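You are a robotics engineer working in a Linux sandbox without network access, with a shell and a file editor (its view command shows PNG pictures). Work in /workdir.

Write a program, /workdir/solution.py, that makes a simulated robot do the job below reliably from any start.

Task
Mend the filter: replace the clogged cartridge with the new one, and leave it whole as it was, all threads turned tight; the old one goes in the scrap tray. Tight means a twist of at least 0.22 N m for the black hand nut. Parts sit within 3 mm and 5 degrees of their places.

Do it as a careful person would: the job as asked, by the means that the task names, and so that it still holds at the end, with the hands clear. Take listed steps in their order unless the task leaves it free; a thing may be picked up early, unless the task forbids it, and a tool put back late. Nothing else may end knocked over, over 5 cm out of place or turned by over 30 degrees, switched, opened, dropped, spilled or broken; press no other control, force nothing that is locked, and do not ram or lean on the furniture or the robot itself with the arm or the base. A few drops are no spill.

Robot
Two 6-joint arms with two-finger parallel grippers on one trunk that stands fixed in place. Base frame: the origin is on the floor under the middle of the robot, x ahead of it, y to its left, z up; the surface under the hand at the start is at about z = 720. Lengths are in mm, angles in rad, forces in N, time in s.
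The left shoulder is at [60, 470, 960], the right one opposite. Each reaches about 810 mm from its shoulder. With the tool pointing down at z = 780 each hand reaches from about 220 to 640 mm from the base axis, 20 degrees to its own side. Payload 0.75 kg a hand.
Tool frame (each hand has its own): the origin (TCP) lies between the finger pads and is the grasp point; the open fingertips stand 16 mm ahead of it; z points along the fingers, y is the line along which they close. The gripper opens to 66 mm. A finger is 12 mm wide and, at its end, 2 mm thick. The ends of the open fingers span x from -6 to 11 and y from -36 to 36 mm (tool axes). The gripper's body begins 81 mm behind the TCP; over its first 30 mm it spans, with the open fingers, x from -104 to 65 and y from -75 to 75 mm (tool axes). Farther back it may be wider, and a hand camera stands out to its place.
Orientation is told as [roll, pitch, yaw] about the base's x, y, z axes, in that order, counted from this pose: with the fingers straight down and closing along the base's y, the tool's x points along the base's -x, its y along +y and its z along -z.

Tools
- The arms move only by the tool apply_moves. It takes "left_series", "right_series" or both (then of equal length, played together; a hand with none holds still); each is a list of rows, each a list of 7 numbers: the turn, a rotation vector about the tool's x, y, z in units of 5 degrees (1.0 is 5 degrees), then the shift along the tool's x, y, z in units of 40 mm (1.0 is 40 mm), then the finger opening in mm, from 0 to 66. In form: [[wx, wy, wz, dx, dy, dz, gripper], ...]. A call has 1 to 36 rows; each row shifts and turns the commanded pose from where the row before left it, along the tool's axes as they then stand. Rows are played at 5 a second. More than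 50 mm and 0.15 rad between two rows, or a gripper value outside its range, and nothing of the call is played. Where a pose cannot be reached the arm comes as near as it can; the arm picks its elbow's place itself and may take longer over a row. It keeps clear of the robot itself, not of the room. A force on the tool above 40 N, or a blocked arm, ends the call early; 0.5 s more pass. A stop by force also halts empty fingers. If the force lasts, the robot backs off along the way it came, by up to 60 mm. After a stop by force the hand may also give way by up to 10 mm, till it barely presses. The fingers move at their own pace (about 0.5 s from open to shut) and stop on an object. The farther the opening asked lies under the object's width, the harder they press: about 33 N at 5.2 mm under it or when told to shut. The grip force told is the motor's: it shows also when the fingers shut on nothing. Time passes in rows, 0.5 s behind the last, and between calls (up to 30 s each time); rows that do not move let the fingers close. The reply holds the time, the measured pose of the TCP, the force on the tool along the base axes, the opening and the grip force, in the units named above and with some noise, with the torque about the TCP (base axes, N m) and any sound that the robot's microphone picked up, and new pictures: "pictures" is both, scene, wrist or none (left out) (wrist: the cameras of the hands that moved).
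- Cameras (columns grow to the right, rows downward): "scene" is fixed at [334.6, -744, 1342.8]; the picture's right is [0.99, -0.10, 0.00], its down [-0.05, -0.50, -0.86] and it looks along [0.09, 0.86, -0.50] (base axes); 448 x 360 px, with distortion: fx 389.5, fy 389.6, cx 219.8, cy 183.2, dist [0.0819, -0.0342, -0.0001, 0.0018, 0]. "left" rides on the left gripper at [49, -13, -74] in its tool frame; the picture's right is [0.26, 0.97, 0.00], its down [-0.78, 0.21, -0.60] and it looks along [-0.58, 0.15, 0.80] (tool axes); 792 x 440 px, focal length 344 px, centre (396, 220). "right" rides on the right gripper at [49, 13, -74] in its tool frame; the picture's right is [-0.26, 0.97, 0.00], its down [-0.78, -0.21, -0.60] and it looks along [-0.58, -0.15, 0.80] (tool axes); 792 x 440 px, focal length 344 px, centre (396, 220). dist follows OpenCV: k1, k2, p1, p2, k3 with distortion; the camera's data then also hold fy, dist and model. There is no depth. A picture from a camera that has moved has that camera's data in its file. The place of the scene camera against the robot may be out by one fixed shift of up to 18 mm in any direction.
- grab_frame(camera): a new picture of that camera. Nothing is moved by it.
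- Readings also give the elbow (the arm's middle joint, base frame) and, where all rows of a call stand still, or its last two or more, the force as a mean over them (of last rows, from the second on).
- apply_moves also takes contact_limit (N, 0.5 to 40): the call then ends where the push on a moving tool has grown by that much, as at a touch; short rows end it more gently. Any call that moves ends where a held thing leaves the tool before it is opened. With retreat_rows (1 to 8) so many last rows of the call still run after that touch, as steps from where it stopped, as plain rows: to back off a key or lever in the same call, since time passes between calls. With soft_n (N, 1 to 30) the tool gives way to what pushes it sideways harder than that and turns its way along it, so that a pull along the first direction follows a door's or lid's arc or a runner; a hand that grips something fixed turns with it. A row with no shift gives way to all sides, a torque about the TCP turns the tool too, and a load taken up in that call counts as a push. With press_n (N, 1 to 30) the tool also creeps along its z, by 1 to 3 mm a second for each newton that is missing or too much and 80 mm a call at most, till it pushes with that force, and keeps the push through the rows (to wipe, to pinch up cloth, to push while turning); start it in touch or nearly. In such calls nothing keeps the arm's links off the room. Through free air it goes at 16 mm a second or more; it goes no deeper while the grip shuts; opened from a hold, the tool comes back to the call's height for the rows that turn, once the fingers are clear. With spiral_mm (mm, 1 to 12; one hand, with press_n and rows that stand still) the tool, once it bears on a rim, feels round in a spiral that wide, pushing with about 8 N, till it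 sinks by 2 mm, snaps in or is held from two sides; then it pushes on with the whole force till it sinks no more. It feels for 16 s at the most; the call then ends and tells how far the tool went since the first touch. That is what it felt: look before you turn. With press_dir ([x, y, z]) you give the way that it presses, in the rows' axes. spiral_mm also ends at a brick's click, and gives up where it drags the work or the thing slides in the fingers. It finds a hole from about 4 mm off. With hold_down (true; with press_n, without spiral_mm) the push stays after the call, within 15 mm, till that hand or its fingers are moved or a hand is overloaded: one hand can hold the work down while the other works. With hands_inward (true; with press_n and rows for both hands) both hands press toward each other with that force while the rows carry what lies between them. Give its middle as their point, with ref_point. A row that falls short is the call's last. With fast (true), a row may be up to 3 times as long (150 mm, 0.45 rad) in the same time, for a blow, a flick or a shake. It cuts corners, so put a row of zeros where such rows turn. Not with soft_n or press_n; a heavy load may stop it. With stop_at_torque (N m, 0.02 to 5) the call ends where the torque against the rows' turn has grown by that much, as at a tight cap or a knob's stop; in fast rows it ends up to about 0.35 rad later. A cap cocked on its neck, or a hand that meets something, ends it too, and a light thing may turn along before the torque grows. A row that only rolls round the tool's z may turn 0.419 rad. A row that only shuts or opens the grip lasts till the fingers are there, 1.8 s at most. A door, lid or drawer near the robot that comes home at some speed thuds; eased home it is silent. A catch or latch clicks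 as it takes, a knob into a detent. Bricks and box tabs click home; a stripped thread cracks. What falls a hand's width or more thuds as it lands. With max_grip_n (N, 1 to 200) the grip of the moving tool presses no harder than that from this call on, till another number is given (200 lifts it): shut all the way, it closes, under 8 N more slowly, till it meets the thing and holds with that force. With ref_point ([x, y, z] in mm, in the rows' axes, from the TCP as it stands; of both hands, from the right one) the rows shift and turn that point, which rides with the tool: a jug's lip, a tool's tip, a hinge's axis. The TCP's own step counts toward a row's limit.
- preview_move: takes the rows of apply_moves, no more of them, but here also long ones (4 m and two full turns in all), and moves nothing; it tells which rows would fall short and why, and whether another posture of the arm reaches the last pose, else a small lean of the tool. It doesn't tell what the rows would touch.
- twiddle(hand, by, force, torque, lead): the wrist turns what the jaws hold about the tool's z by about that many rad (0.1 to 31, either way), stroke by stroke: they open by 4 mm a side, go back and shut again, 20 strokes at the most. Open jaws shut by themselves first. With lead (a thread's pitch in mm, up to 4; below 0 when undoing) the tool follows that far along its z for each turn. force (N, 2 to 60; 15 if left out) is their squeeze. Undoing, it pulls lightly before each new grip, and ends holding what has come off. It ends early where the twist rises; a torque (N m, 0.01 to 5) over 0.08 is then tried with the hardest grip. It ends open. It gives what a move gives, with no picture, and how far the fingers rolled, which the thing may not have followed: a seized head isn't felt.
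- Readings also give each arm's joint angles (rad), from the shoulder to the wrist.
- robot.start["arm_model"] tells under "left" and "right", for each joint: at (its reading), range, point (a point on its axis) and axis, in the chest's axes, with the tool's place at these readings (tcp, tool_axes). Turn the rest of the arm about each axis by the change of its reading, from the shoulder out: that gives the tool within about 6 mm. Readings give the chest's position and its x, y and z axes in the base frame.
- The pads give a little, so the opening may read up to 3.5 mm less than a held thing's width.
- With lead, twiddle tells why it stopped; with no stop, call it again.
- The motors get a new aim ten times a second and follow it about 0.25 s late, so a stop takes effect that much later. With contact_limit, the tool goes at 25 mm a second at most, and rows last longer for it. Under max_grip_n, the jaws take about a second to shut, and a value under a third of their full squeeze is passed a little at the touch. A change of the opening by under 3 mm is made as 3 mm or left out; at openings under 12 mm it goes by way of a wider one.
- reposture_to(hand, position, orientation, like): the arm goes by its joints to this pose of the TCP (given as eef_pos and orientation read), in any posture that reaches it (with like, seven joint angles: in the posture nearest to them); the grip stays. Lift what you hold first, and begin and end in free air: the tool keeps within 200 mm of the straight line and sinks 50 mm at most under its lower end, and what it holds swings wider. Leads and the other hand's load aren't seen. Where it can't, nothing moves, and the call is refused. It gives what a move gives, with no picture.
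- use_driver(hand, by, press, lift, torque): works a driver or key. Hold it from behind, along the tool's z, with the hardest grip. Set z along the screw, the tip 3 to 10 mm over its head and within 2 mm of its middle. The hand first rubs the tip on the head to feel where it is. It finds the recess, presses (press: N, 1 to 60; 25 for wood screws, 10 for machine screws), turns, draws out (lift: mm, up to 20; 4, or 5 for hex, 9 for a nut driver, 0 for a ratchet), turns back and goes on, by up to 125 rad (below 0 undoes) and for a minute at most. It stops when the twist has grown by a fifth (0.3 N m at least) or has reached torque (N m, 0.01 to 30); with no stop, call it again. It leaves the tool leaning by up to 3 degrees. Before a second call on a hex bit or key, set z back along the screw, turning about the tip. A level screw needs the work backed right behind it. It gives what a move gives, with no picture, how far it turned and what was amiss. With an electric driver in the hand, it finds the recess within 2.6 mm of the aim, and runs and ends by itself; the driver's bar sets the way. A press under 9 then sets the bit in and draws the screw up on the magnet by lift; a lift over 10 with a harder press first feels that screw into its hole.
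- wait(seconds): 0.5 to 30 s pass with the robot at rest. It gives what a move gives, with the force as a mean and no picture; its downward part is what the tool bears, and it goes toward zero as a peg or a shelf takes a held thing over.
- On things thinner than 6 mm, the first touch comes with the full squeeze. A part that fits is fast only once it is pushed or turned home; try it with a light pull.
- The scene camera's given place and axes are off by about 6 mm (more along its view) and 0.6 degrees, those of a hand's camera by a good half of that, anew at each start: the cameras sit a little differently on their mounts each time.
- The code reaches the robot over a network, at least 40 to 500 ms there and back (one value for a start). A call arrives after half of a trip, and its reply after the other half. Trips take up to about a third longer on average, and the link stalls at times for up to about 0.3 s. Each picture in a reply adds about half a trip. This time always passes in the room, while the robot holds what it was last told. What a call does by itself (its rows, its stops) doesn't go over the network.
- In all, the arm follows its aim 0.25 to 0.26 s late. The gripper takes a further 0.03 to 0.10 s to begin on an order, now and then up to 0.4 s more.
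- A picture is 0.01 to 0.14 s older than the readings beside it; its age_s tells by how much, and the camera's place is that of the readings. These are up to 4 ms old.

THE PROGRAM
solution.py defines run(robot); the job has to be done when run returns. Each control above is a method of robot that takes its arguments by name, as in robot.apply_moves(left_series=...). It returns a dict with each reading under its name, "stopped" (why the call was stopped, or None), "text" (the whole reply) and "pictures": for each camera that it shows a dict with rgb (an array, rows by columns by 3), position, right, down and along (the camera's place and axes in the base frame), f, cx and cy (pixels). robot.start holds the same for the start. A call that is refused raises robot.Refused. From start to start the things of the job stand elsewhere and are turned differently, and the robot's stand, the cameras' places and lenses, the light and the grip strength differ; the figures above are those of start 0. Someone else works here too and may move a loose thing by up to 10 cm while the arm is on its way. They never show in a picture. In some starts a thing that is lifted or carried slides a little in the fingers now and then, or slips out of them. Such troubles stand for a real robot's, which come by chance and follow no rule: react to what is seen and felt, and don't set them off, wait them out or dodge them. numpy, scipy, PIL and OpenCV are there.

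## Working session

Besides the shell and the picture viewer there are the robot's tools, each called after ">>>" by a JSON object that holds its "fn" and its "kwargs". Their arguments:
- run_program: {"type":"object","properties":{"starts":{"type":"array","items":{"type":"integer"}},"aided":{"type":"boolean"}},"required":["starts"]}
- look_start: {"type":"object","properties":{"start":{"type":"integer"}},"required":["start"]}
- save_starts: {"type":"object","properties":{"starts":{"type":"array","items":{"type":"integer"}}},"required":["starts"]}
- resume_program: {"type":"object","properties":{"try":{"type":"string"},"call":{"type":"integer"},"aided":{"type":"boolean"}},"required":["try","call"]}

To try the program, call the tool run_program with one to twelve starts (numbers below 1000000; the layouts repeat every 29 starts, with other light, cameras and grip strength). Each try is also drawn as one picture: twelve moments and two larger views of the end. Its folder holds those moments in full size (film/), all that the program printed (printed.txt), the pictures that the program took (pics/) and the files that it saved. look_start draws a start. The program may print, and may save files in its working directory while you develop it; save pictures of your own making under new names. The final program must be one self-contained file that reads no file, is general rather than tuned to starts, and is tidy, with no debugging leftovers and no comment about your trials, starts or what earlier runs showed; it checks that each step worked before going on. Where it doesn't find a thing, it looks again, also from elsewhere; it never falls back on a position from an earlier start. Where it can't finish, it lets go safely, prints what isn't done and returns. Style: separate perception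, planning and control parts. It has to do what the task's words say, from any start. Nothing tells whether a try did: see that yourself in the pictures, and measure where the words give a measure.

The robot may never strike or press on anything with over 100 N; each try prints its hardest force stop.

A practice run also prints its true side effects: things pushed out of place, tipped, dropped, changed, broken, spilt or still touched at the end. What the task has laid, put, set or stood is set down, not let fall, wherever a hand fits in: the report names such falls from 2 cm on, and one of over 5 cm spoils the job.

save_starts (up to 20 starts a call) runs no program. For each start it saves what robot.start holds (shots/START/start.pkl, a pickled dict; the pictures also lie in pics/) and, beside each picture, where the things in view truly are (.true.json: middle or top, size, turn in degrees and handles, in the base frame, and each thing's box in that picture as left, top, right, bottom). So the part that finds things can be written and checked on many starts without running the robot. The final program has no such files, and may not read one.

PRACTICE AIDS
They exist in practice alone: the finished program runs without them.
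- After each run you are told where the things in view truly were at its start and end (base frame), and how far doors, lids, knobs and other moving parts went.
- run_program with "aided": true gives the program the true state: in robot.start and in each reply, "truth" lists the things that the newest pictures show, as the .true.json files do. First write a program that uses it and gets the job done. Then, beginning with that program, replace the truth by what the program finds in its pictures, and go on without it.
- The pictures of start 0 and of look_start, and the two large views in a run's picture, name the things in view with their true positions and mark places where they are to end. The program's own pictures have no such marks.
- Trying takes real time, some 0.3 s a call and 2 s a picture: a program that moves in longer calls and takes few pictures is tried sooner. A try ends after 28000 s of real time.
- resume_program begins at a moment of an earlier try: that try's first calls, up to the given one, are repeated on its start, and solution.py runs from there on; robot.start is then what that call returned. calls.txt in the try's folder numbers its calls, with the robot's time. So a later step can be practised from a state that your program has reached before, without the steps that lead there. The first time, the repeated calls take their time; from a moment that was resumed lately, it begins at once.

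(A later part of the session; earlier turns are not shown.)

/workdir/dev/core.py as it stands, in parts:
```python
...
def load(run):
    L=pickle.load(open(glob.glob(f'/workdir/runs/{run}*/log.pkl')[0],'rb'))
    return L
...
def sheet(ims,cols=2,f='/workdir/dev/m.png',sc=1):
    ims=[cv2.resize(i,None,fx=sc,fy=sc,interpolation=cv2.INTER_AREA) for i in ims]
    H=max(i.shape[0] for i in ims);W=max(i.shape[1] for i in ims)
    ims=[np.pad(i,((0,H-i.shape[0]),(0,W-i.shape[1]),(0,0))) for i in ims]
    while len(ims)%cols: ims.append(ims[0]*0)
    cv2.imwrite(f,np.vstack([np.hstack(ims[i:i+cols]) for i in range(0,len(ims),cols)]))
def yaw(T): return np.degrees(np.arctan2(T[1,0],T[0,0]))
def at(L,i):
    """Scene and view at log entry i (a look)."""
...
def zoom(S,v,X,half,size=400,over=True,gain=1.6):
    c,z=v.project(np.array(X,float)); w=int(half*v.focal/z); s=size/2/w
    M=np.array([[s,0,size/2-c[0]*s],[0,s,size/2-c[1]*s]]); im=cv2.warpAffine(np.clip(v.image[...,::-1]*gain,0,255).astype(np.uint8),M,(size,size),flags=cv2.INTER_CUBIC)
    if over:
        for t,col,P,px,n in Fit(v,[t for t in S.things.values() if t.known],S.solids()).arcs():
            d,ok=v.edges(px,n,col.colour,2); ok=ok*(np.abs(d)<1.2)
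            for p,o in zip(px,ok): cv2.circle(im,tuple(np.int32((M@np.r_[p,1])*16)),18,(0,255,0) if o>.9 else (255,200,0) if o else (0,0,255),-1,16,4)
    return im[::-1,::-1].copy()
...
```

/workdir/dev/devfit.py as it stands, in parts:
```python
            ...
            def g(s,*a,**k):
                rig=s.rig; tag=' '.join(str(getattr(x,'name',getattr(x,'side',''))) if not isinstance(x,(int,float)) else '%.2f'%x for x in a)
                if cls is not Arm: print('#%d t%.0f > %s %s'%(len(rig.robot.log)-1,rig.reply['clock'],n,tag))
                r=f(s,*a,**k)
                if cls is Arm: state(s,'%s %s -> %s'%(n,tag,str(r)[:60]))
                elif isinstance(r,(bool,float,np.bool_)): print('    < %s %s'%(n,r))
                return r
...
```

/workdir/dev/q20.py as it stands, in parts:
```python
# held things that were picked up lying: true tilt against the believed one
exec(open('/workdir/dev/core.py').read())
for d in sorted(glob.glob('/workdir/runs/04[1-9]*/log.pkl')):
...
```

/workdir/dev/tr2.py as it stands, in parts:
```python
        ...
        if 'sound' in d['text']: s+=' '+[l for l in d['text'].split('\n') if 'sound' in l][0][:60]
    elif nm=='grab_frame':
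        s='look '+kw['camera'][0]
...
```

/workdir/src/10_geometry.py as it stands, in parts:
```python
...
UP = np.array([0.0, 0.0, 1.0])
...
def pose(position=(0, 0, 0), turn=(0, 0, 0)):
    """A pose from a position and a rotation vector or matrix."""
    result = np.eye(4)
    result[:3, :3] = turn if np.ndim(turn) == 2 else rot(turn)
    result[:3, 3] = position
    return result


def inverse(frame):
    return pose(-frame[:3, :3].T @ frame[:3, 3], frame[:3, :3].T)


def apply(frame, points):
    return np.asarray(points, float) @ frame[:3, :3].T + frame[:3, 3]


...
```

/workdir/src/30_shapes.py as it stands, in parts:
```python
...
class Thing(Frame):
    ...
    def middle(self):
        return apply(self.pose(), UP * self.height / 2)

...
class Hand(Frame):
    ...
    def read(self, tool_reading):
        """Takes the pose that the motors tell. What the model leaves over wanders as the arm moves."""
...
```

>>> {"fn": "run_program", "kwargs": {"starts": [4000,4001,4002,4003,4004,4005,4006,4007,4008,4009,4010,4011]}}

```text
start 4000: the program ran to its end; ended at 674 s after 410 calls; force stops 0; side effects: none; picture: runs/047_start4000/film.png
truly, at the start (base frame, mm): water filter base middle [457.0, -157.0, 797.0], turned -98.0 degrees; new cartridge middle [688.0, -171.0, 770.0], turned 7.0 degrees; clear filter housing middle [454.0, -113.0, 805.0], turned -98.0 degrees; black hand nut middle [454.0, -113.0, 877.0], turned -98.0 degrees; clogged cartridge middle [454.0, -113.0, 804.0], turned -98.0 degrees; filter scrap top [610.0, 140.0, 724.0], turned -87.0 degrees; scrap tray middle [610.0, 140.0, 737.0], turned -87.0 degrees
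truly, at the end (base frame, mm): water filter base middle [457.0, -154.0, 797.0], turned -94.0 degrees; new cartridge middle [452.0, -111.0, 804.0], turned 109.0 degrees; clear filter housing middle [452.0, -111.0, 805.0], turned -97.0 degrees; black hand nut middle [451.0, -110.0, 877.0], turned 39.0 degrees; clogged cartridge middle [613.0, 141.0, 774.0], turned -69.0 degrees; filter scrap top [610.0, 140.0, 724.0], turned -87.0 degrees
settles [27  6  3  2  1  2] calls 411 t 674.3
#403 twist 0.57 | The filter is mended.
AT []

start 4001: the program ran to its end; ended at 708 s after 413 calls; force stops 0; side effects: none; picture: runs/047_start4001/film.png
truly, at the start (base frame, mm): water filter base middle [367.0, -34.0, 797.0], turned -77.0 degrees; new cartridge middle [504.0, -272.0, 770.0], turned -164.0 degrees; clear filter housing middle [349.0, 6.0, 805.0], turned -77.0 degrees; black hand nut middle [349.0, 6.0, 877.0], turned -77.0 degrees; clogged cartridge middle [349.0, 5.0, 804.0], turned -77.0 degrees; filter scrap top [560.0, 190.0, 724.0], turned -87.0 degrees; scrap tray middle [560.0, 190.0, 737.0], turned -87.0 degrees
truly, at the end (base frame, mm): water filter base middle [355.0, -27.0, 797.0], turned -83.0 degrees; new cartridge middle [341.0, 15.0, 804.0], turned -133.0 degrees; clear filter housing middle [341.0, 15.0, 805.0], turned -92.0 degrees; black hand nut middle [341.0, 15.0, 877.0], turned 72.0 degrees; clogged cartridge middle [560.0, 189.0, 774.0], turned -50.0 degrees; filter scrap top [560.0, 190.0, 724.0], turned -87.0 degrees
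settles [24  7  5  1  2  2] calls 414 t 707.5
#406 twist 0.47 | The filter is mended.
AT []

start 4002: the program ran to its end; ended at 778 s after 425 calls; force stops 0; side effects: none; picture: runs/047_start4002/film.png
truly, at the start (base frame, mm): water filter base middle [504.0, -175.0, 797.0], turned -76.0 degrees; new cartridge middle [315.0, -67.0, 770.0], turned 46.0 degrees; clear filter housing middle [485.0, -136.0, 805.0], turned -76.0 degrees; black hand nut middle [485.0, -136.0, 877.0], turned -76.0 degrees; clogged cartridge middle [485.0, -136.0, 804.0], turned -76.0 degrees; filter scrap top [560.0, 190.0, 724.0], turned -87.0 degrees
truly, at the end (base frame, mm): water filter base middle [512.0, -175.0, 797.0], turned -67.0 degrees; new cartridge middle [488.0, -140.0, 804.0], turned 36.0 degrees; clear filter housing middle [487.0, -140.0, 805.0], turned -79.0 degrees; black hand nut middle [487.0, -139.0, 877.0], turned 93.0 degrees; clogged cartridge middle [561.0, 190.0, 774.0], turned -42.0 degrees; filter scrap top [560.0, 190.0, 724.0], turned -87.0 degrees
settles [31  7  2  0  0  3] calls 426 t 778.3
#418 twist 0.61 | The filter is mended.
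AT []

start 4003: the program ran to its end; ended at 833 s after 486 calls; force stops 0; side effects: none; picture: runs/047_start4003/film.png
truly, at the start (base frame, mm): water filter base middle [436.0, -91.0, 797.0], turned -118.0 degrees; new cartridge middle [578.0, -118.0, 770.0], turned 101.0 degrees; clear filter housing middle [448.0, -49.0, 805.0], turned -118.0 degrees; black hand nut middle [448.0, -49.0, 877.0], turned -118.0 degrees; clogged cartridge middle [448.0, -49.0, 804.0], turned -118.0 degrees; filter scrap top [610.0, 140.0, 724.0], turned -87.0 degrees
truly, at the end (base frame, mm): water filter base middle [435.0, -94.0, 797.0], turned -119.0 degrees; new cartridge middle [448.0, -52.0, 804.0], turned -53.0 degrees; clear filter housing middle [448.0, -53.0, 805.0], turned -122.0 degrees; black hand nut middle [447.0, -52.0, 877.0], turned 34.0 degrees; clogged cartridge middle [615.0, 140.0, 774.0], turned -92.0 degrees; filter scrap top [610.0, 140.0, 724.0], turned -87.0 degrees
settles [36  5  6  1  0  4] calls 487 t 833.0
Trouble: the new cartridge has slipped out of the fingers | #464 twist 0.43 | The filter is mended.
AT ['#242']

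start 4004: the program ran to its end; ended at 721 s after 409 calls; force stops 0; side effects: none; picture: runs/047_start4004/film.png
truly, at the start (base frame, mm): water filter base middle [434.0, 51.0, 797.0], turned -76.0 degrees; new cartridge middle [611.0, -107.0, 770.0], turned -146.0 degrees; clear filter housing middle [415.0, 91.0, 805.0], turned -76.0 degrees; black hand nut middle [415.0, 91.0, 877.0], turned -76.0 degrees; clogged cartridge middle [415.0, 91.0, 804.0], turned -76.0 degrees; filter scrap top [610.0, 240.0, 724.0], turned -87.0 degrees; scrap tray middle [610.0, 240.0, 737.0], turned -87.0 degrees
truly, at the end (base frame, mm): water filter base middle [425.0, 56.0, 797.0], turned -80.0 degrees; new cartridge middle [409.0, 97.0, 804.0], turned -125.0 degrees; clear filter housing middle [409.0, 97.0, 805.0], turned -71.0 degrees; black hand nut middle [409.0, 96.0, 877.0], turned 49.0 degrees; clogged cartridge middle [614.0, 239.0, 774.0], turned -53.0 degrees; filter scrap top [611.0, 240.0, 724.0], turned -87.0 degrees
settles [21 15  2  0  1  1] calls 410 t 720.9
#400 twist 0.41 | #401 twist 0.50 | The filter is mended.
AT []

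start 4005: the program ran to its end; ended at 698 s after 396 calls; force stops 0; side effects: none; picture: runs/047_start4005/film.png
truly, at the start (base frame, mm): water filter base middle [388.0, -73.0, 797.0], turned -86.0 degrees; new cartridge middle [464.0, -262.0, 770.0], turned -143.0 degrees; clear filter housing middle [376.0, -31.0, 805.0], turned -86.0 degrees; black hand nut middle [376.0, -31.0, 877.0], turned -86.0 degrees; clogged cartridge middle [376.0, -31.0, 804.0], turned -86.0 degrees; filter scrap top [560.0, 140.0, 724.0], turned -87.0 degrees; scrap tray middle [560.0, 140.0, 737.0], turned -87.0 degrees
truly, at the end (base frame, mm): water filter base middle [387.0, -73.0, 797.0], turned -87.0 degrees; new cartridge middle [376.0, -31.0, 804.0], turned -119.0 degrees; clear filter housing middle [376.0, -31.0, 805.0], turned -86.0 degrees; black hand nut middle [376.0, -31.0, 877.0], turned 66.0 degrees; clogged cartridge middle [562.0, 138.0, 774.0], turned -53.0 degrees; filter scrap top [560.0, 140.0, 724.0], turned -87.0 degrees
settles [24 11  3  1  1] calls 397 t 698.0
#389 twist 0.42 | The filter is mended.
AT []

start 4006: the program ran to its end; ended at 808 s after 426 calls; force stops 0; side effects: none; picture: runs/047_start4006/film.png
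truly, at the start (base frame, mm): water filter base middle [435.0, 21.0, 797.0], turned -98.0 degrees; new cartridge middle [541.0, -156.0, 770.0], turned -56.0 degrees; clear filter housing middle [432.0, 65.0, 805.0], turned -98.0 degrees; black hand nut middle [432.0, 65.0, 877.0], turned -98.0 degrees; clogged cartridge middle [432.0, 65.0, 804.0], turned -98.0 degrees; filter scrap top [560.0, 290.0, 724.0], turned -87.0 degrees
truly, at the end (base frame, mm): water filter base middle [432.0, 24.0, 797.0], turned -100.0 degrees; new cartridge middle [430.0, 68.0, 804.0], turned -22.0 degrees; clear filter housing middle [431.0, 68.0, 805.0], turned -101.0 degrees; black hand nut middle [430.0, 68.0, 877.0], turned 56.0 degrees; clogged cartridge middle [565.0, 289.0, 774.0], turned -70.0 degrees; filter scrap top [560.0, 290.0, 724.0], turned -87.0 degrees; scrap tray middle [560.0, 290.0, 737.0], turned -87.0 degrees
settles [17 13  4  4  1  3] calls 427 t 808.2
#418 twist 0.43 | The filter is mended.
AT []

start 4007: the program ran to its end; ended at 788 s after 472 calls; force stops 0; side effects: none; picture: runs/047_start4007/film.png
truly, at the start (base frame, mm): water filter base middle [511.0, 73.0, 797.0], turned -122.0 degrees; new cartridge middle [413.0, -91.0, 770.0], turned -1.0 degrees; clear filter housing middle [526.0, 114.0, 805.0], turned -122.0 degrees; black hand nut middle [526.0, 114.0, 877.0], turned -122.0 degrees; clogged cartridge middle [526.0, 114.0, 804.0], turned -122.0 degrees; filter scrap top [610.0, 290.0, 724.0], turned -87.0 degrees
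truly, at the end (base frame, mm): water filter base middle [509.0, 79.0, 797.0], turned -120.0 degrees; new cartridge middle [522.0, 120.0, 804.0], turned 0.0 degrees; clear filter housing middle [522.0, 120.0, 805.0], turned -115.0 degrees; black hand nut middle [522.0, 121.0, 877.0], turned 84.0 degrees; clogged cartridge middle [610.0, 289.0, 774.0], turned -68.0 degrees; filter scrap top [610.0, 290.0, 724.0], turned -87.0 degrees
settles [20 12  5  6  1  4] calls 473 t 788.4
#449 twist 0.33 | #450 twist 0.42 | The filter is mended.
AT []

start 4008: the program ran to its end; ended at 751 s after 444 calls; force stops 0; side effects: none; picture: runs/047_start4008/film.png
truly, at the start (base frame, mm): water filter base middle [465.0, 19.0, 797.0], turned -78.0 degrees; new cartridge middle [453.0, -216.0, 770.0], turned -22.0 degrees; clear filter housing middle [447.0, 59.0, 805.0], turned -78.0 degrees; black hand nut middle [447.0, 59.0, 877.0], turned -78.0 degrees; clogged cartridge middle [447.0, 59.0, 804.0], turned -78.0 degrees; filter scrap top [510.0, 290.0, 724.0], turned -87.0 degrees; scrap tray middle [510.0, 290.0, 737.0], turned -87.0 degrees
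truly, at the end (base frame, mm): water filter base middle [460.0, 21.0, 797.0], turned -84.0 degrees; new cartridge middle [447.0, 63.0, 804.0], turned -117.0 degrees; clear filter housing middle [446.0, 62.0, 805.0], turned -86.0 degrees; black hand nut middle [447.0, 62.0, 877.0], turned 111.0 degrees; clogged cartridge middle [514.0, 290.0, 774.0], turned -64.0 degrees; filter scrap top [510.0, 290.0, 724.0], turned -87.0 degrees; scrap tray middle [510.0, 290.0, 737.0], turned -87.0 degrees
settles [24  7  8  4  0  3] calls 445 t 750.6
#422 twist 0.35 | #423 twist 0.43 | The filter is mended.
AT []

start 4009: the program ran to its end; ended at 848 s after 419 calls; force stops 0; side effects: none; picture: runs/047_start4009/film.png
truly, at the start (base frame, mm): water filter base middle [396.0, 7.0, 797.0], turned -113.0 degrees; new cartridge middle [539.0, -143.0, 770.0], turned 178.0 degrees; clear filter housing middle [405.0, 50.0, 805.0], turned -113.0 degrees; black hand nut middle [405.0, 50.0, 877.0], turned -113.0 degrees; clogged cartridge middle [405.0, 50.0, 804.0], turned -113.0 degrees; filter scrap top [510.0, 240.0, 724.0], turned -87.0 degrees; scrap tray middle [510.0, 240.0, 737.0], turned -87.0 degrees
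truly, at the end (base frame, mm): water filter base middle [396.0, 6.0, 797.0], turned -109.0 degrees; new cartridge middle [401.0, 49.0, 804.0], turned -149.0 degrees; clear filter housing middle [401.0, 49.0, 805.0], turned -117.0 degrees; black hand nut middle [401.0, 49.0, 877.0], turned 25.0 degrees; clogged cartridge middle [514.0, 240.0, 774.0], turned -85.0 degrees; scrap tray middle [510.0, 240.0, 737.0], turned -87.0 degrees
settles [20  9  4  4  0  3] calls 420 t 848.2
#412 twist 0.56 | The filter is mended.
AT []

start 4010: the program ran to its end; ended at 800 s after 382 calls; force stops 0; side effects: none; picture: runs/047_start4010/film.png
truly, at the start (base frame, mm): water filter base middle [425.0, -204.0, 797.0], turned -60.0 degrees; new cartridge middle [616.0, -230.0, 770.0], turned -1.0 degrees; clear filter housing middle [396.0, -172.0, 805.0], turned -60.0 degrees; black hand nut middle [396.0, -172.0, 877.0], turned -60.0 degrees; clogged cartridge middle [396.0, -172.0, 804.0], turned -60.0 degrees; filter scrap top [560.0, 140.0, 724.0], turned -87.0 degrees; scrap tray middle [560.0, 140.0, 737.0], turned -87.0 degrees
truly, at the end (base frame, mm): water filter base middle [422.0, -204.0, 797.0], turned -63.0 degrees; new cartridge middle [394.0, -170.0, 804.0], turned -1.0 degrees; clear filter housing middle [394.0, -171.0, 805.0], turned -63.0 degrees; black hand nut middle [394.0, -170.0, 877.0], turned 65.0 degrees; clogged cartridge middle [567.0, 142.0, 774.0], turned 15.0 degrees; filter scrap top [560.0, 140.0, 724.0], turned -87.0 degrees
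settles [33  6  0  1] calls 383 t 800.2
#374 twist 0.56 | The filter is mended.
AT []

start 4011: the program ran to its end; ended at 654 s after 403 calls; force stops 0; side effects: none; picture: runs/047_start4011/film.png
truly, at the start (base frame, mm): water filter base middle [440.0, -132.0, 797.0], turned -73.0 degrees; new cartridge middle [688.0, -212.0, 770.0], turned 33.0 degrees; clear filter housing middle [419.0, -94.0, 805.0], turned -73.0 degrees; black hand nut middle [419.0, -94.0, 877.0], turned -73.0 degrees; clogged cartridge middle [419.0, -94.0, 804.0], turned -73.0 degrees; filter scrap top [610.0, 190.0, 724.0], turned -87.0 degrees
truly, at the end (base frame, mm): water filter base middle [441.0, -131.0, 797.0], turned -71.0 degrees; new cartridge middle [419.0, -93.0, 804.0], turned 81.0 degrees; clear filter housing middle [419.0, -93.0, 805.0], turned -77.0 degrees; black hand nut middle [419.0, -93.0, 877.0], turned 68.0 degrees; clogged cartridge middle [613.0, 189.0, 774.0], turned -38.0 degrees; filter scrap top [610.0, 190.0, 724.0], turned -87.0 degrees
settles [21 11  5  2  0  1] calls 404 t 654.4
#395 twist 0.44 | The filter is mended.
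AT []
```

View /workdir/runs/047_start4003/film.png

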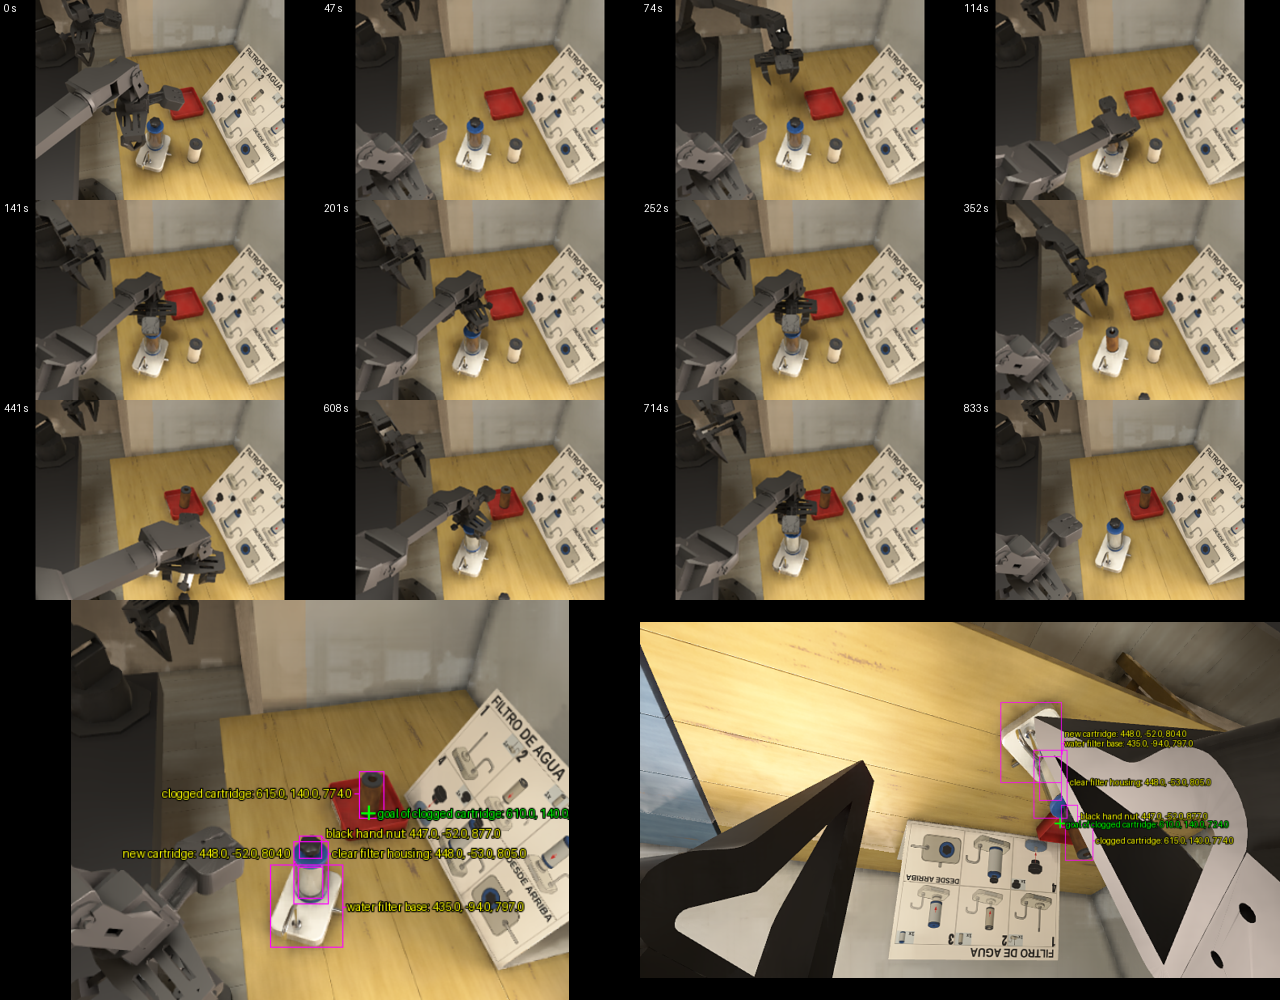

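```bash
cd /workdir; cp -r src bak/src_1230c_tested; grep -n -A22 "slipped" runs/047_start4003/trace.txt | cut -c1-170 | head -34; du -sh runs; df -h /workdir | tail -1
```

```text
97:Trouble: the new cartridge has slipped out of the fingers
98-#242 t428 > recover 
99-#248 r base 152 0.97 0.2 | hous 23 1.00 1.1 | nut 41 0.96 0.4 | tray 34 0.71 0.3 | new 91 0.94 0.3 | new 92 0.93 0.4 | new 91 0.94 1.1 | new 90 0.94 1.0 | new 91 0.94 
100-#250 r base 67 0.88 0.4 | hous 25 1.00 0.2 | nut 59 0.85 0.3 | new 117 0.91 0.9 | tray 131 0.92 1.0
101-#252 r base 133 1.00 0.5 | hous 129 0.85 0.6 | nut 47 0.83 0.5 | new 112 0.96 0.8 | tray 37 0.92 1.0
102-#252 t446 > take new cartridge 
103-#252 t446 > approach right new cartridge  66.00
104-#255 r base 50 1.00 0.3 | new 144 0.98 0.9 | tray 80 1.00 0.5
105-#257 r base NO 16 1.00 0.8 | base NO 16 1.00 0.0 | new 222 0.90 1.2 | tray 40 0.95 0.7
106-    < approach True
107-#260 t464 > lift right new cartridge
108-#262 r base NO 17 1.00 0.7 | base NO 17 1.00 0.0 | new 308 0.84 0.6   [new  [125.9 -78.1  62.7] lean 88.8]
109-    < lift True
110-#262 t466 > park right new cartridge 
111-#262 t466 > carry right new cartridge 
112-#265 r hous 105 0.91 0.7 | new 308 0.69 0.4 | new NO 308 0.71 0.3   [new  [ -74.1 -439.   189.9] lean 90.2]
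113-#265 t476 > set_down right new cartridge 
114-#267 r hous 46 0.79 0.9 | new 308 0.82 0.3   [new  [ -70.3 -439.5   66.1] lean 90.0]
115-#272 lower  20.00 -> True [ 412.4 -489.3  740. ] Fz 0.1 Tz -0.03 gap 41.0 q5 2.768 
116-#272 t487 > let_go right new cartridge
117-#276 r hous 53 0.84 0.3 | new 232 0.97 3.3
118-#276 t491 > take new cartridge 
119-#276 t491 > approach right new cartridge  66.00
10G	runs
/dev/vda        252G   12G   70G  15% /
```

```bash
cd /workdir; for d in runs/0*; do n=$(cat $d/printed.txt $d/trace.txt 2>/dev/null | grep -o "the [a-z ]* has slipped" | sort | uniq -c | tr -s ' ' | tr '\n' ';'); [ -n "$n" ] && ! grep -q DROP $d/trace.txt 2>/dev/null && echo "$(basename $d) $n"; done | sed 's/has slipped//g' | cut -c1-110
```

```text
031_start1025  2 the housing ;
032_start1022  4 the old cartridge ;
032_start1025  2 the housing ; 2 the nut ; 4 the old cartridge ;
034_start10  2 the housing ; 2 the new cartridge ; 2 the nut ;
035_start1029  2 the housing ;
035_start1033  2 the old cartridge ;
035_start1042  2 the housing ;
040_start2004  2 the housing ;
040_start2005  2 the housing ;
043_start3004  4 the housing ;
047_start4003  2 the new cartridge ;
```

>>> {"fn": "run_program", "kwargs": {"starts": [2004,2005,1025,10,1022,1029,1042,3004]}}

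```text
start 2004: the program ran to its end; ended at 956 s after 602 calls; force stops 0; side effects: none; picture: runs/048_start2004/film.png
truly, at the start (base frame, mm): water filter base middle [388.0, -73.0, 797.0], turned -86.0 degrees; new cartridge middle [464.0, -263.0, 770.0], turned -143.0 degrees; clear filter housing middle [376.0, -31.0, 805.0], turned -86.0 degrees; black hand nut middle [376.0, -31.0, 877.0], turned -86.0 degrees; clogged cartridge middle [376.0, -31.0, 804.0], turned -86.0 degrees; filter scrap top [560.0, 140.0, 724.0], turned -87.0 degrees; scrap tray middle [560.0, 140.0, 737.0], turned -87.0 degrees
truly, at the end (base frame, mm): water filter base middle [386.0, -71.0, 797.0], turned -87.0 degrees; new cartridge middle [375.0, -29.0, 804.0], turned -124.0 degrees; clear filter housing middle [375.0, -29.0, 805.0], turned -91.0 degrees; black hand nut middle [375.0, -29.0, 877.0], turned -3.0 degrees; clogged cartridge middle [563.0, 139.0, 774.0], turned -47.0 degrees; filter scrap top [560.0, 140.0, 724.0], turned -87.0 degrees
settles [30 11 11  4  1  1] calls 603 t 956.2
Trouble: the new cartridge has slipped out of the fingers | Trouble: the nut does not go home | #593 twist 0.42 | #594 twist 0.50 | The filter is mended.
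AT ['#231', '#486']

start 2005: the program ran to its end; ended at 806 s after 467 calls; force stops 0; side effects: none; picture: runs/048_start2005/film.png
truly, at the start (base frame, mm): water filter base middle [435.0, 21.0, 797.0], turned -98.0 degrees; new cartridge middle [541.0, -156.0, 770.0], turned -56.0 degrees; clear filter housing middle [432.0, 65.0, 805.0], turned -98.0 degrees; black hand nut middle [432.0, 65.0, 877.0], turned -98.0 degrees; clogged cartridge middle [432.0, 65.0, 804.0], turned -98.0 degrees; filter scrap top [560.0, 290.0, 724.0], turned -87.0 degrees
truly, at the end (base frame, mm): water filter base middle [430.0, 27.0, 797.0], turned -110.0 degrees; new cartridge middle [436.0, 70.0, 804.0], turned -42.0 degrees; clear filter housing middle [436.0, 70.0, 805.0], turned -110.0 degrees; black hand nut middle [436.0, 70.0, 877.0], turned 63.0 degrees; clogged cartridge middle [564.0, 288.0, 774.0], turned -70.0 degrees; filter scrap top [560.0, 290.0, 724.0], turned -87.0 degrees; scrap tray middle [560.0, 290.0, 737.0], turned -87.0 degrees
settles [23  6 11  1  2  4] calls 468 t 806.3
#425 twist 0.48 | The filter is mended.
AT []

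start 1025: the program ran to its end; ended at 715 s after 436 calls; force stops 0; side effects: none; picture: runs/048_start1025/film.png
truly, at the start (base frame, mm): water filter base middle [414.0, 44.0, 797.0], turned -68.0 degrees; new cartridge middle [599.0, -105.0, 770.0], turned 66.0 degrees; clear filter housing middle [390.0, 81.0, 805.0], turned -68.0 degrees; black hand nut middle [390.0, 81.0, 877.0], turned -68.0 degrees; clogged cartridge middle [390.0, 81.0, 804.0], turned -68.0 degrees; filter scrap top [610.0, 140.0, 724.0], turned -87.0 degrees; scrap tray middle [610.0, 140.0, 737.0], turned -87.0 degrees
truly, at the end (base frame, mm): water filter base middle [413.0, 46.0, 797.0], turned -67.0 degrees; new cartridge middle [388.0, 81.0, 804.0], turned 93.0 degrees; clear filter housing middle [389.0, 81.0, 805.0], turned -61.0 degrees; black hand nut middle [388.0, 81.0, 877.0], turned 96.0 degrees; clogged cartridge middle [612.0, 139.0, 774.0], turned -42.0 degrees; filter scrap top [610.0, 140.0, 724.0], turned -87.0 degrees
settles [26 10  0  2  0  6] calls 437 t 715.3
#428 twist 0.30 | #429 twist 0.47 | The filter is mended.
AT []

start 10: the program ran to its end; ended at 836 s after 437 calls; force stops 0; side effects: none; picture: runs/048_start10/film.png
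truly, at the start (base frame, mm): water filter base middle [414.0, 44.0, 797.0], turned -68.0 degrees; new cartridge middle [599.0, -105.0, 770.0], turned 66.0 degrees; clear filter housing middle [390.0, 81.0, 805.0], turned -68.0 degrees; black hand nut middle [390.0, 81.0, 877.0], turned -68.0 degrees; clogged cartridge middle [390.0, 81.0, 804.0], turned -68.0 degrees; filter scrap top [610.0, 140.0, 724.0], turned -87.0 degrees; scrap tray middle [610.0, 140.0, 737.0], turned -87.0 degrees
truly, at the end (base frame, mm): water filter base middle [416.0, 47.0, 797.0], turned -72.0 degrees; new cartridge middle [395.0, 84.0, 804.0], turned 95.0 degrees; clear filter housing middle [395.0, 84.0, 805.0], turned -71.0 degrees; black hand nut middle [395.0, 85.0, 877.0], turned 78.0 degrees; clogged cartridge middle [611.0, 139.0, 774.0], turned -52.0 degrees; filter scrap top [610.0, 140.0, 724.0], turned -87.0 degrees
settles [24  9  7  2  0  1] calls 438 t 835.6
Trouble: the housing has slipped out of the fingers | #429 twist 0.26 | #430 twist 0.55 | The filter is mended.
AT ['#172']

start 1022: the program ran to its end; ended at 737 s after 406 calls; force stops 0; side effects: none; picture: runs/048_start1022/film.png
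truly, at the start (base frame, mm): water filter base middle [396.0, 7.0, 797.0], turned -113.0 degrees; new cartridge middle [539.0, -143.0, 770.0], turned 178.0 degrees; clear filter housing middle [405.0, 50.0, 805.0], turned -113.0 degrees; black hand nut middle [405.0, 50.0, 877.0], turned -113.0 degrees; clogged cartridge middle [405.0, 50.0, 804.0], turned -113.0 degrees; filter scrap top [510.0, 240.0, 724.0], turned -87.0 degrees; scrap tray middle [510.0, 240.0, 737.0], turned -87.0 degrees
truly, at the end (base frame, mm): water filter base middle [396.0, 8.0, 797.0], turned -117.0 degrees; new cartridge middle [408.0, 50.0, 804.0], turned -161.0 degrees; clear filter housing middle [408.0, 50.0, 805.0], turned -126.0 degrees; black hand nut middle [408.0, 50.0, 877.0], turned 67.0 degrees; clogged cartridge middle [513.0, 239.0, 774.0], turned -77.0 degrees; filter scrap top [510.0, 240.0, 724.0], turned -87.0 degrees; scrap tray middle [510.0, 240.0, 737.0], turned -87.0 degrees
settles [27 10  2  0  1  1] calls 407 t 737.0
#397 twist 0.42 | #398 twist 0.51 | The filter is mended.
AT []

start 1029: the program ran to its end; ended at 747 s after 436 calls; force stops 0; side effects: none; picture: runs/048_start1029/film.png
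truly, at the start (base frame, mm): water filter base middle [334.0, -253.0, 797.0], turned -116.0 degrees; new cartridge middle [498.0, -166.0, 770.0], turned 131.0 degrees; clear filter housing middle [345.0, -211.0, 805.0], turned -116.0 degrees; black hand nut middle [345.0, -211.0, 877.0], turned -116.0 degrees; clogged cartridge middle [345.0, -211.0, 804.0], turned -116.0 degrees; filter scrap top [346.0, -22.0, 724.0], turned -87.0 degrees; scrap tray middle [346.0, -22.0, 737.0], turned -87.0 degrees
truly, at the end (base frame, mm): water filter base middle [335.0, -249.0, 797.0], turned -118.0 degrees; new cartridge middle [347.0, -208.0, 804.0], turned 87.0 degrees; clear filter housing middle [347.0, -208.0, 805.0], turned -125.0 degrees; black hand nut middle [347.0, -207.0, 877.0], turned -6.0 degrees; clogged cartridge middle [346.0, -22.0, 774.0], turned -91.0 degrees; filter scrap top [346.0, -22.0, 724.0], turned -87.0 degrees
settles [24 10  6  2  0  2] calls 437 t 747.0
Trouble: the new cartridge has slipped out of the fingers | #428 twist 0.35 | #429 twist 0.48 | The filter is mended.
AT ['#221']

start 1042: the program ran to its end; ended at 835 s after 426 calls; force stops 0; side effects: none; picture: runs/048_start1042/film.png
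truly, at the start (base frame, mm): water filter base middle [456.0, -157.0, 797.0], turned -98.0 degrees; new cartridge middle [687.0, -171.0, 770.0], turned 7.0 degrees; clear filter housing middle [454.0, -113.0, 805.0], turned -98.0 degrees; black hand nut middle [454.0, -113.0, 877.0], turned -98.0 degrees; clogged cartridge middle [454.0, -113.0, 804.0], turned -98.0 degrees; filter scrap top [610.0, 140.0, 724.0], turned -87.0 degrees; scrap tray middle [610.0, 140.0, 737.0], turned -87.0 degrees
truly, at the end (base frame, mm): water filter base middle [457.0, -156.0, 797.0], turned -94.0 degrees; new cartridge middle [450.0, -113.0, 804.0], turned 113.0 degrees; clear filter housing middle [450.0, -113.0, 805.0], turned -97.0 degrees; black hand nut middle [450.0, -112.0, 877.0], turned 62.0 degrees; clogged cartridge middle [614.0, 142.0, 774.0], turned -67.0 degrees; filter scrap top [610.0, 140.0, 724.0], turned -87.0 degrees
settles [20 13  4  2  0  3] calls 427 t 834.5
#418 twist 0.28 | #419 twist 0.48 | The filter is mended.
AT []

start 3004: the program ran to its end; ended at 864 s after 422 calls; force stops 0; side effects: none; picture: runs/048_start3004/film.png
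truly, at the start (base frame, mm): water filter base middle [401.0, -185.0, 797.0], turned -116.0 degrees; new cartridge middle [536.0, -413.0, 770.0], turned 149.0 degrees; clear filter housing middle [412.0, -143.0, 805.0], turned -116.0 degrees; black hand nut middle [412.0, -143.0, 877.0], turned -116.0 degrees; clogged cartridge middle [412.0, -143.0, 804.0], turned -116.0 degrees; filter scrap top [510.0, 140.0, 724.0], turned -87.0 degrees; scrap tray middle [510.0, 140.0, 737.0], turned -87.0 degrees
truly, at the end (base frame, mm): water filter base middle [397.0, -184.0, 797.0], turned -122.0 degrees; new cartridge middle [412.0, -144.0, 804.0], turned -174.0 degrees; clear filter housing middle [412.0, -143.0, 805.0], turned -125.0 degrees; black hand nut middle [412.0, -143.0, 877.0], turned 46.0 degrees; clogged cartridge middle [514.0, 143.0, 774.0], turned -175.0 degrees; filter scrap top [510.0, 140.0, 724.0], turned -87.0 degrees; scrap tray middle [510.0, 140.0, 737.0], turned -87.0 degrees
settles [25 10  3  0  1  2] calls 423 t 864.2
Trouble: the nut is not seen | #414 twist 0.21 | #415 twist 0.47 | The filter is mended.
AT ['#140']
```

```bash
cd /workdir; n=$(grep -n "start_thread" runs/048_start2004/trace.txt | head -1 | cut -d: -f1); sed -n "$((n+8)),$((n+34))p" runs/048_start2004/trace.txt | cut -c1-200; echo ...; grep -n -A22 "does not go home" runs/048_start2004/trace.txt | cut -c1-190
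```

```text
    < lift True
#368 t616 > carry right nut 
#370 r base 238 0.84 0.5 | nut NO 79 0.05 0.1 | nut 106 0.73 4.4 | nut 104 0.80 3.8 | nut NO 94 0.76 4.1 | tray 152 0.95 0.9   [nut [  3.3   2.8 160.3] lean 16.0]
#372 l base 53 0.59 0.4 | base NO 47 0.55 0.2 | nut NO 19 0.36 0.1 | nut NO 14 0.61 1.0 | nut NO 16 0.41 2.5 | nut NO 24 0.13 2.8 | tray 129 0.97 1.1   [nut [  3.2   2.6 160.7] lean 16.1]
#373 t629 > mount right nut 
#373 t629 > line_up right nut  10.00 
#375 r base 310 0.96 1.2 | nut 103 0.71 0.7   [nut [ -0.1   0.3 161.7] lean 0.9]
#376 l base 54 0.57 0.6 | base NO 47 0.54 0.2 | tray 127 0.97 2.1   [nut [ -0.1   0.3 161.8] lean 0.9]
#381 lower  12.00 4.50 -> True [368.1 -28.6 909.9] Fz 0.3 Tz -0.04 gap 34.8 q5 -2.412 
#381 t640 > height_over right nut 
#382 r base 317 0.98 0.9 | nut 104 0.69 0.5 | nut NO 108 0.69 0.3   [nut [ -0.3   2.5 155.4] lean 0.5]
#383 l base 45 0.60 0.2 | base NO 45 0.57 0.1 | tray 125 0.98 1.4   [nut [ -0.3   2.5 155.4] lean 0.5]
    < height_over 3.8338957675891834
#383 t640 > line_up right nut  10.00 
#385 r base 305 0.99 0.7 | nut 104 0.75 0.3   [nut [  0.5   1.2 158.2] lean 0.4]
#386 l base 47 0.57 0.1 | base NO 47 0.54 0.1 | tray 125 0.98 1.0   [nut [  0.5   1.2 158.2] lean 0.4]
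#392 lower  12.00 4.50 -> True [368.4 -29.3 911.3] Fz -1.4 Tz -0.04 gap 34.8 q5 -2.413 
#392 t652 > height_over right nut 
#393 r base 309 0.99 0.3 | nut 107 0.68 0.8 | nut NO 109 0.67 0.8 | nut NO 108 0.71 1.8 | nut NO 104 0.71 3.5   [nut [ -0.1   1.  155.5] lean 0.3]
#394 l base 49 0.56 0.3 | base NO 49 0.58 0.1 | tray 124 0.98 0.8   [nut [ -0.1   1.  155.5] lean 0.3]
    < height_over 3.9253934591060897
#394 t652 > line_up right nut  10.00 
#396 r base 300 1.00 0.6 | nut 108 0.68 0.3 | nut NO 110 0.70 0.9   [nut [  1.3   1.6 160.6] lean 0.2]
#397 l base 48 0.58 0.3 | base NO 47 0.57 0.1 | tray 124 0.99 0.7   [nut [  1.3   1.5 160.6] lean 0.2]
#404 lower  12.00 4.50 -> True [367.8 -30.7 911.3] Fz -4.2 Tz 0.11 gap 34.8 q5 -2.420 
#404 t667 > height_over right nut 
#405 r base 312 0.97 0.4 | nut 108 0.75 0.2   [nut [ -1.   -0.6 155.1] lean 0.7]
...
254:Trouble: the nut does not go home
255-#486 t759 > recover 
256-#490 t764 > start_thread 
257-#490 t764 > park right nut 
258-#490 t764 > carry right nut 
259-#494 r base 83 0.98 0.5 | nut 102 0.73 0.5   [nut [ 114.5 -240.5  167.2] lean 0.2]
260-#494 t778 > set_down right nut 
261-#496 r nut 103 0.76 0.3   [nut [ 114.5 -239.5   44.6] lean 0.2]
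262-#500 lower  20.00 -> True [ 494.8 -268.4  755.3] Fz -1.4 Tz 0.03 gap 34.8 q5 -0.177 
263-#500 t788 > let_go right nut
264-#504 r nut 126 0.90 0.3
265-#504 t792 > take nut 
266-#504 t792 > approach right nut  66.00
267-#507 r nut 101 0.95 0.2
268-#509 r nut 131 0.75 0.2
269-    < approach True
270-#512 t801 > lift right nut
271-#514 r nut 94 0.68 0.5 | nut NO 94 0.50 1.8 | nut NO 98 0.46 2.5 | nut NO 96 0.49 3.7   [nut [ 114.8 -239.4   44.1] lean 0.3]
272-    < lift True
273-#514 t803 > carry right nut 
274-#516 r base 250 0.83 1.0 | nut 82 0.60 1.6 | nut 80 0.88 0.7 | tray 134 0.91 1.1   [nut [ -0.6   3.6 168.5] lean 1.3]
275-#518 l base 57 0.54 0.3 | base NO 57 0.55 0.1 | tray 130 0.96 0.9   [nut [ -0.9   3.1 168.4] lean 1.2]
276-#519 t815 > mount right nut 
```

```bash
cd /workdir; grep -B8 -A6 "is not seen" runs/048_start3004/trace.txt | cut -c1-210
```

```text
#126 t279 > park right nut 
#126 t279 > carry right nut 
#129 r base 82 0.98 1.1 | nut 112 0.67 0.7 | nut NO 114 0.53 0.6 | nut NO 107 0.44 1.8 | nut NO 110 0.37 1.7 | new 62 0.96 0.9   [nut [ -31.6 -268.1  167.8] lean 0.3]
#129 t290 > set_down right nut 
#131 r nut 113 0.60 0.5 | nut NO 116 0.32 2.1 | nut NO 112 0.34 2.4 | nut NO 110 0.37 1.7 | new 107 0.90 0.3   [nut [ -34.5 -268.3   45.1] lean 0.2]
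#136 lower  20.00 -> True [ 382.1 -409.8  743. ] Fz 0.3 Tz -0.07 gap 35.6 q5 -0.004 
#136 t304 > let_go right nut
#140 r nut NO 111 0.27 0.5 | nut NO 112 0.30 0.2 | nut NO 111 0.27 0.6 | nut NO 100 0.04 0.2 | nut 48 0.32 0.9 | new 106 0.92 0.4
Trouble: the nut is not seen
#140 t308 > recover 
#147 r base 21 0.98 0.2 | new 73 0.73 0.5 | nut 34 1.00 0.6 | nut 33 1.00 0.2 | nut 33 1.00 0.4 | nut 33 0.91 0.9 | nut 28 0.58 0.6 | nut 37 1.00 0.6 | nut 31 0.71 0.5
#149 r base 198 0.93 0.6 | nut 48 0.98 0.7 | new 63 0.96 1.0 | tray 60 0.85 0.5
#151 r base 45 0.98 0.4 | nut 47 0.86 0.6 | new 112 0.91 0.8
#151 t338 > take housing
#151 t338 > approach right housing  66.00
```

```bash
cd /workdir; export OMP_NUM_THREADS=1; cat > /tmp/t.py <<'E'
exec(open('/workdir/dev/core.py').read())
ims=[]
L=load('048_start2004')
for i in (368,370,375,382,383,514,516):
    if L[i][0]!='grab_frame': print(i,L[i][0]); continue
    S,v=at(L,i); im=zoom(S,v,S.things['nut'].middle(),45,270); cv2.putText(im,str(i),(3,14),0,.5,(0,255,255),1); ims.append(im)
L=load('048_start3004')
for i in (140,):
    S,v=at(L,i); im=zoom(S,v,S.things['nut'].middle(),45,270); cv2.putText(im,str(i),(3,14),0,.5,(0,255,255),1); ims.append(im)
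sheet(ims,cols=4)
E
python3 /tmp/t.py; sed -n 276,290p runs/048_start2004/trace.txt | cut -c1-150
```

```text
#519 t815 > mount right nut 
#519 t815 > line_up right nut  10.00 
#521 r base 235 0.85 0.5 | nut 84 0.62 0.4 | nut NO 94 0.54 3.8 | nut NO 81 0.66 2.1 | nut NO 92 0.60 6.0   [nut [ -0.2   0.6 161.1] lean 0.6]
#522 l base 45 0.52 0.3 | base NO 47 0.57 0.1 | tray 127 0.97 0.5   [nut [ -0.2   0.6 161.1] lean 0.6]
#526 lower  12.00 4.50 -> True [376.2 -29.6 894.7] Fz -1.0 Tz 0.0 gap 34.8 q5 -2.603 
#526 t824 > height_over right nut 
#527 r base 238 0.85 1.9 | nut 82 0.61 0.7 | nut NO 91 0.58 3.8 | nut NO 89 0.63 4.3 | nut NO 90 0.32 5.3   [nut [  0.4  -0.4 152.9] lean 0.2]
#528 l base 45 0.54 0.2 | base NO 46 0.54 0.1 | tray 126 0.96 0.6   [nut [  0.4  -0.4 152.9] lean 0.2]
    < height_over 1.277626001385329
#528 t824 > do_up right
#528 t824 > run_down right
#534 r base 408 0.78 2.1
#543 r base 418 0.78 1.1
#550 r base 403 0.77 1.1
#557 r base 414 0.79 0.8
```

View /workdir/dev/m.png

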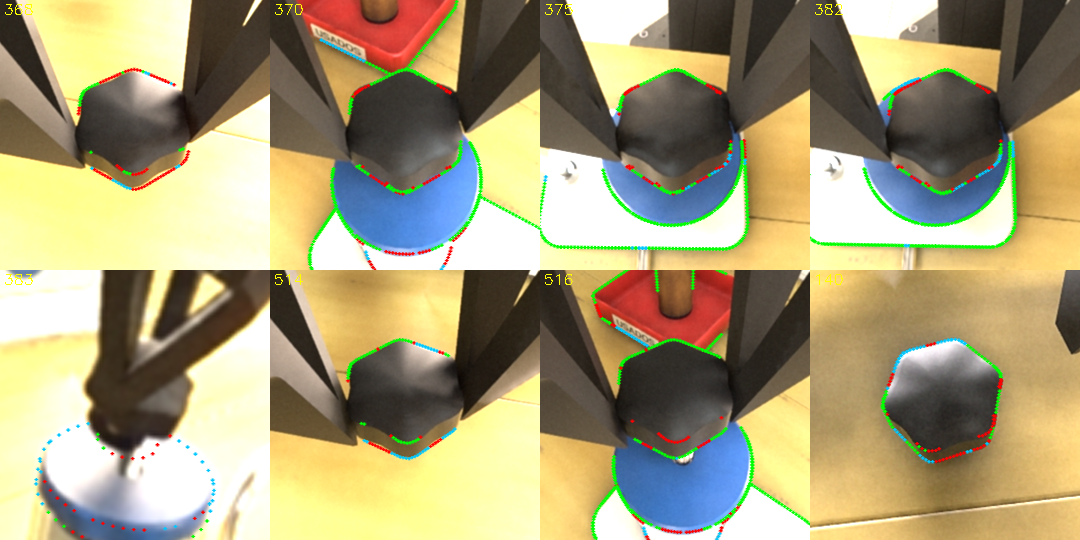

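```bash
cd /workdir; export OMP_NUM_THREADS=1; n=$(grep -n "start_thread" runs/048_start2004/trace.txt | head -1 | cut -d: -f1); sed -n "$((n)),$((n+8))p" runs/048_start2004/trace.txt | cut -c1-220; cat > /tmp/t.py <<'E'
exec(open('/workdir/dev/core.py').read())
L=load('048_start2004')
for i in (361,363,368,370,375,514,516,521):
    if L[i][0]!='grab_frame': print(i,L[i][0]); continue
    S,v=at(L,i); t=S.things['nut']; h=S.hands['right']; g=inverse(h.pose())@t.pose(); print(i,'in tool',apply(g,UP*22),'axis',(g[:3,2]*100).round(),'yaw%.0f'%(yaw(g)%60),'sig',np.sqrt(np.diag(S.belief.covariance)[t.index])*[1,1,1,57,57,57])
E
python3 /tmp/t.py
grep -h "nut.*lean" runs/04[078]_*/trace.txt | grep -o "\[nut .*lean [0-9.]*\]" | awk '{gsub(/\]/,"",$NF); if ($NF>5) n++; t++} END {print n, "of", t, "held-nut looks lean over 5 deg"}'; grep -l "\[nut .*lean \([5-9]\|[1-9][0-9]\)\.[0-9]\]" runs/04[078]_*/trace.txt
```

```text
#352 t592 > start_thread 
#352 t592 > take nut 
#352 t592 > approach right nut  66.00
#356 r nut 101 0.93 0.7
#358 r nut 136 0.75 0.5
    < approach True
#366 t614 > lift right nut
#368 r nut 89 0.40 3.4 | nut NO 95 0.63 1.5 | nut NO 96 0.49 1.7 | nut NO 87 0.39 2.1   [nut [ -21.  -280.5   43.7] lean 0.5]
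    < lift True
361 apply_moves
363 apply_moves
368 in tool [ 2.1 -0.2  3. ] axis [  -1.   -0. -100.] yaw43 sig [0.4 0.4 0.6 0.7 0.6 0.8]
370 in tool [ 2.5  0.4 14. ] axis [ 26.   5. -96.] yaw47 sig [0.5 0.5 0.6 1.2 1.2 0.6]
375 in tool [ 2.6  0.4 14.1] axis [ 28.   5. -96.] yaw47 sig [0.4 0.4 0.5 1.  0.8 0.5]
514 in tool [0.6 0.2 0.4] axis [   0.    0. -100.] yaw39 sig [0.4 0.4 0.5 0.6 0.5 0.6]
516 in tool [-0.3 -0.1  0.6] axis [   0.   -2. -100.] yaw42 sig [0.7 0.6 0.7 1.5 1.6 0.9]
521 in tool [-0.3 -0.   0.7] axis [   1.   -2. -100.] yaw42 sig [0.5 0.5 0.6 1.1 1.1 0.7]
 of 425 held-nut looks lean over 5 deg
runs/047_start4005/trace.txt
runs/047_start4007/trace.txt
runs/048_start1022/trace.txt
runs/048_start2004/trace.txt
```

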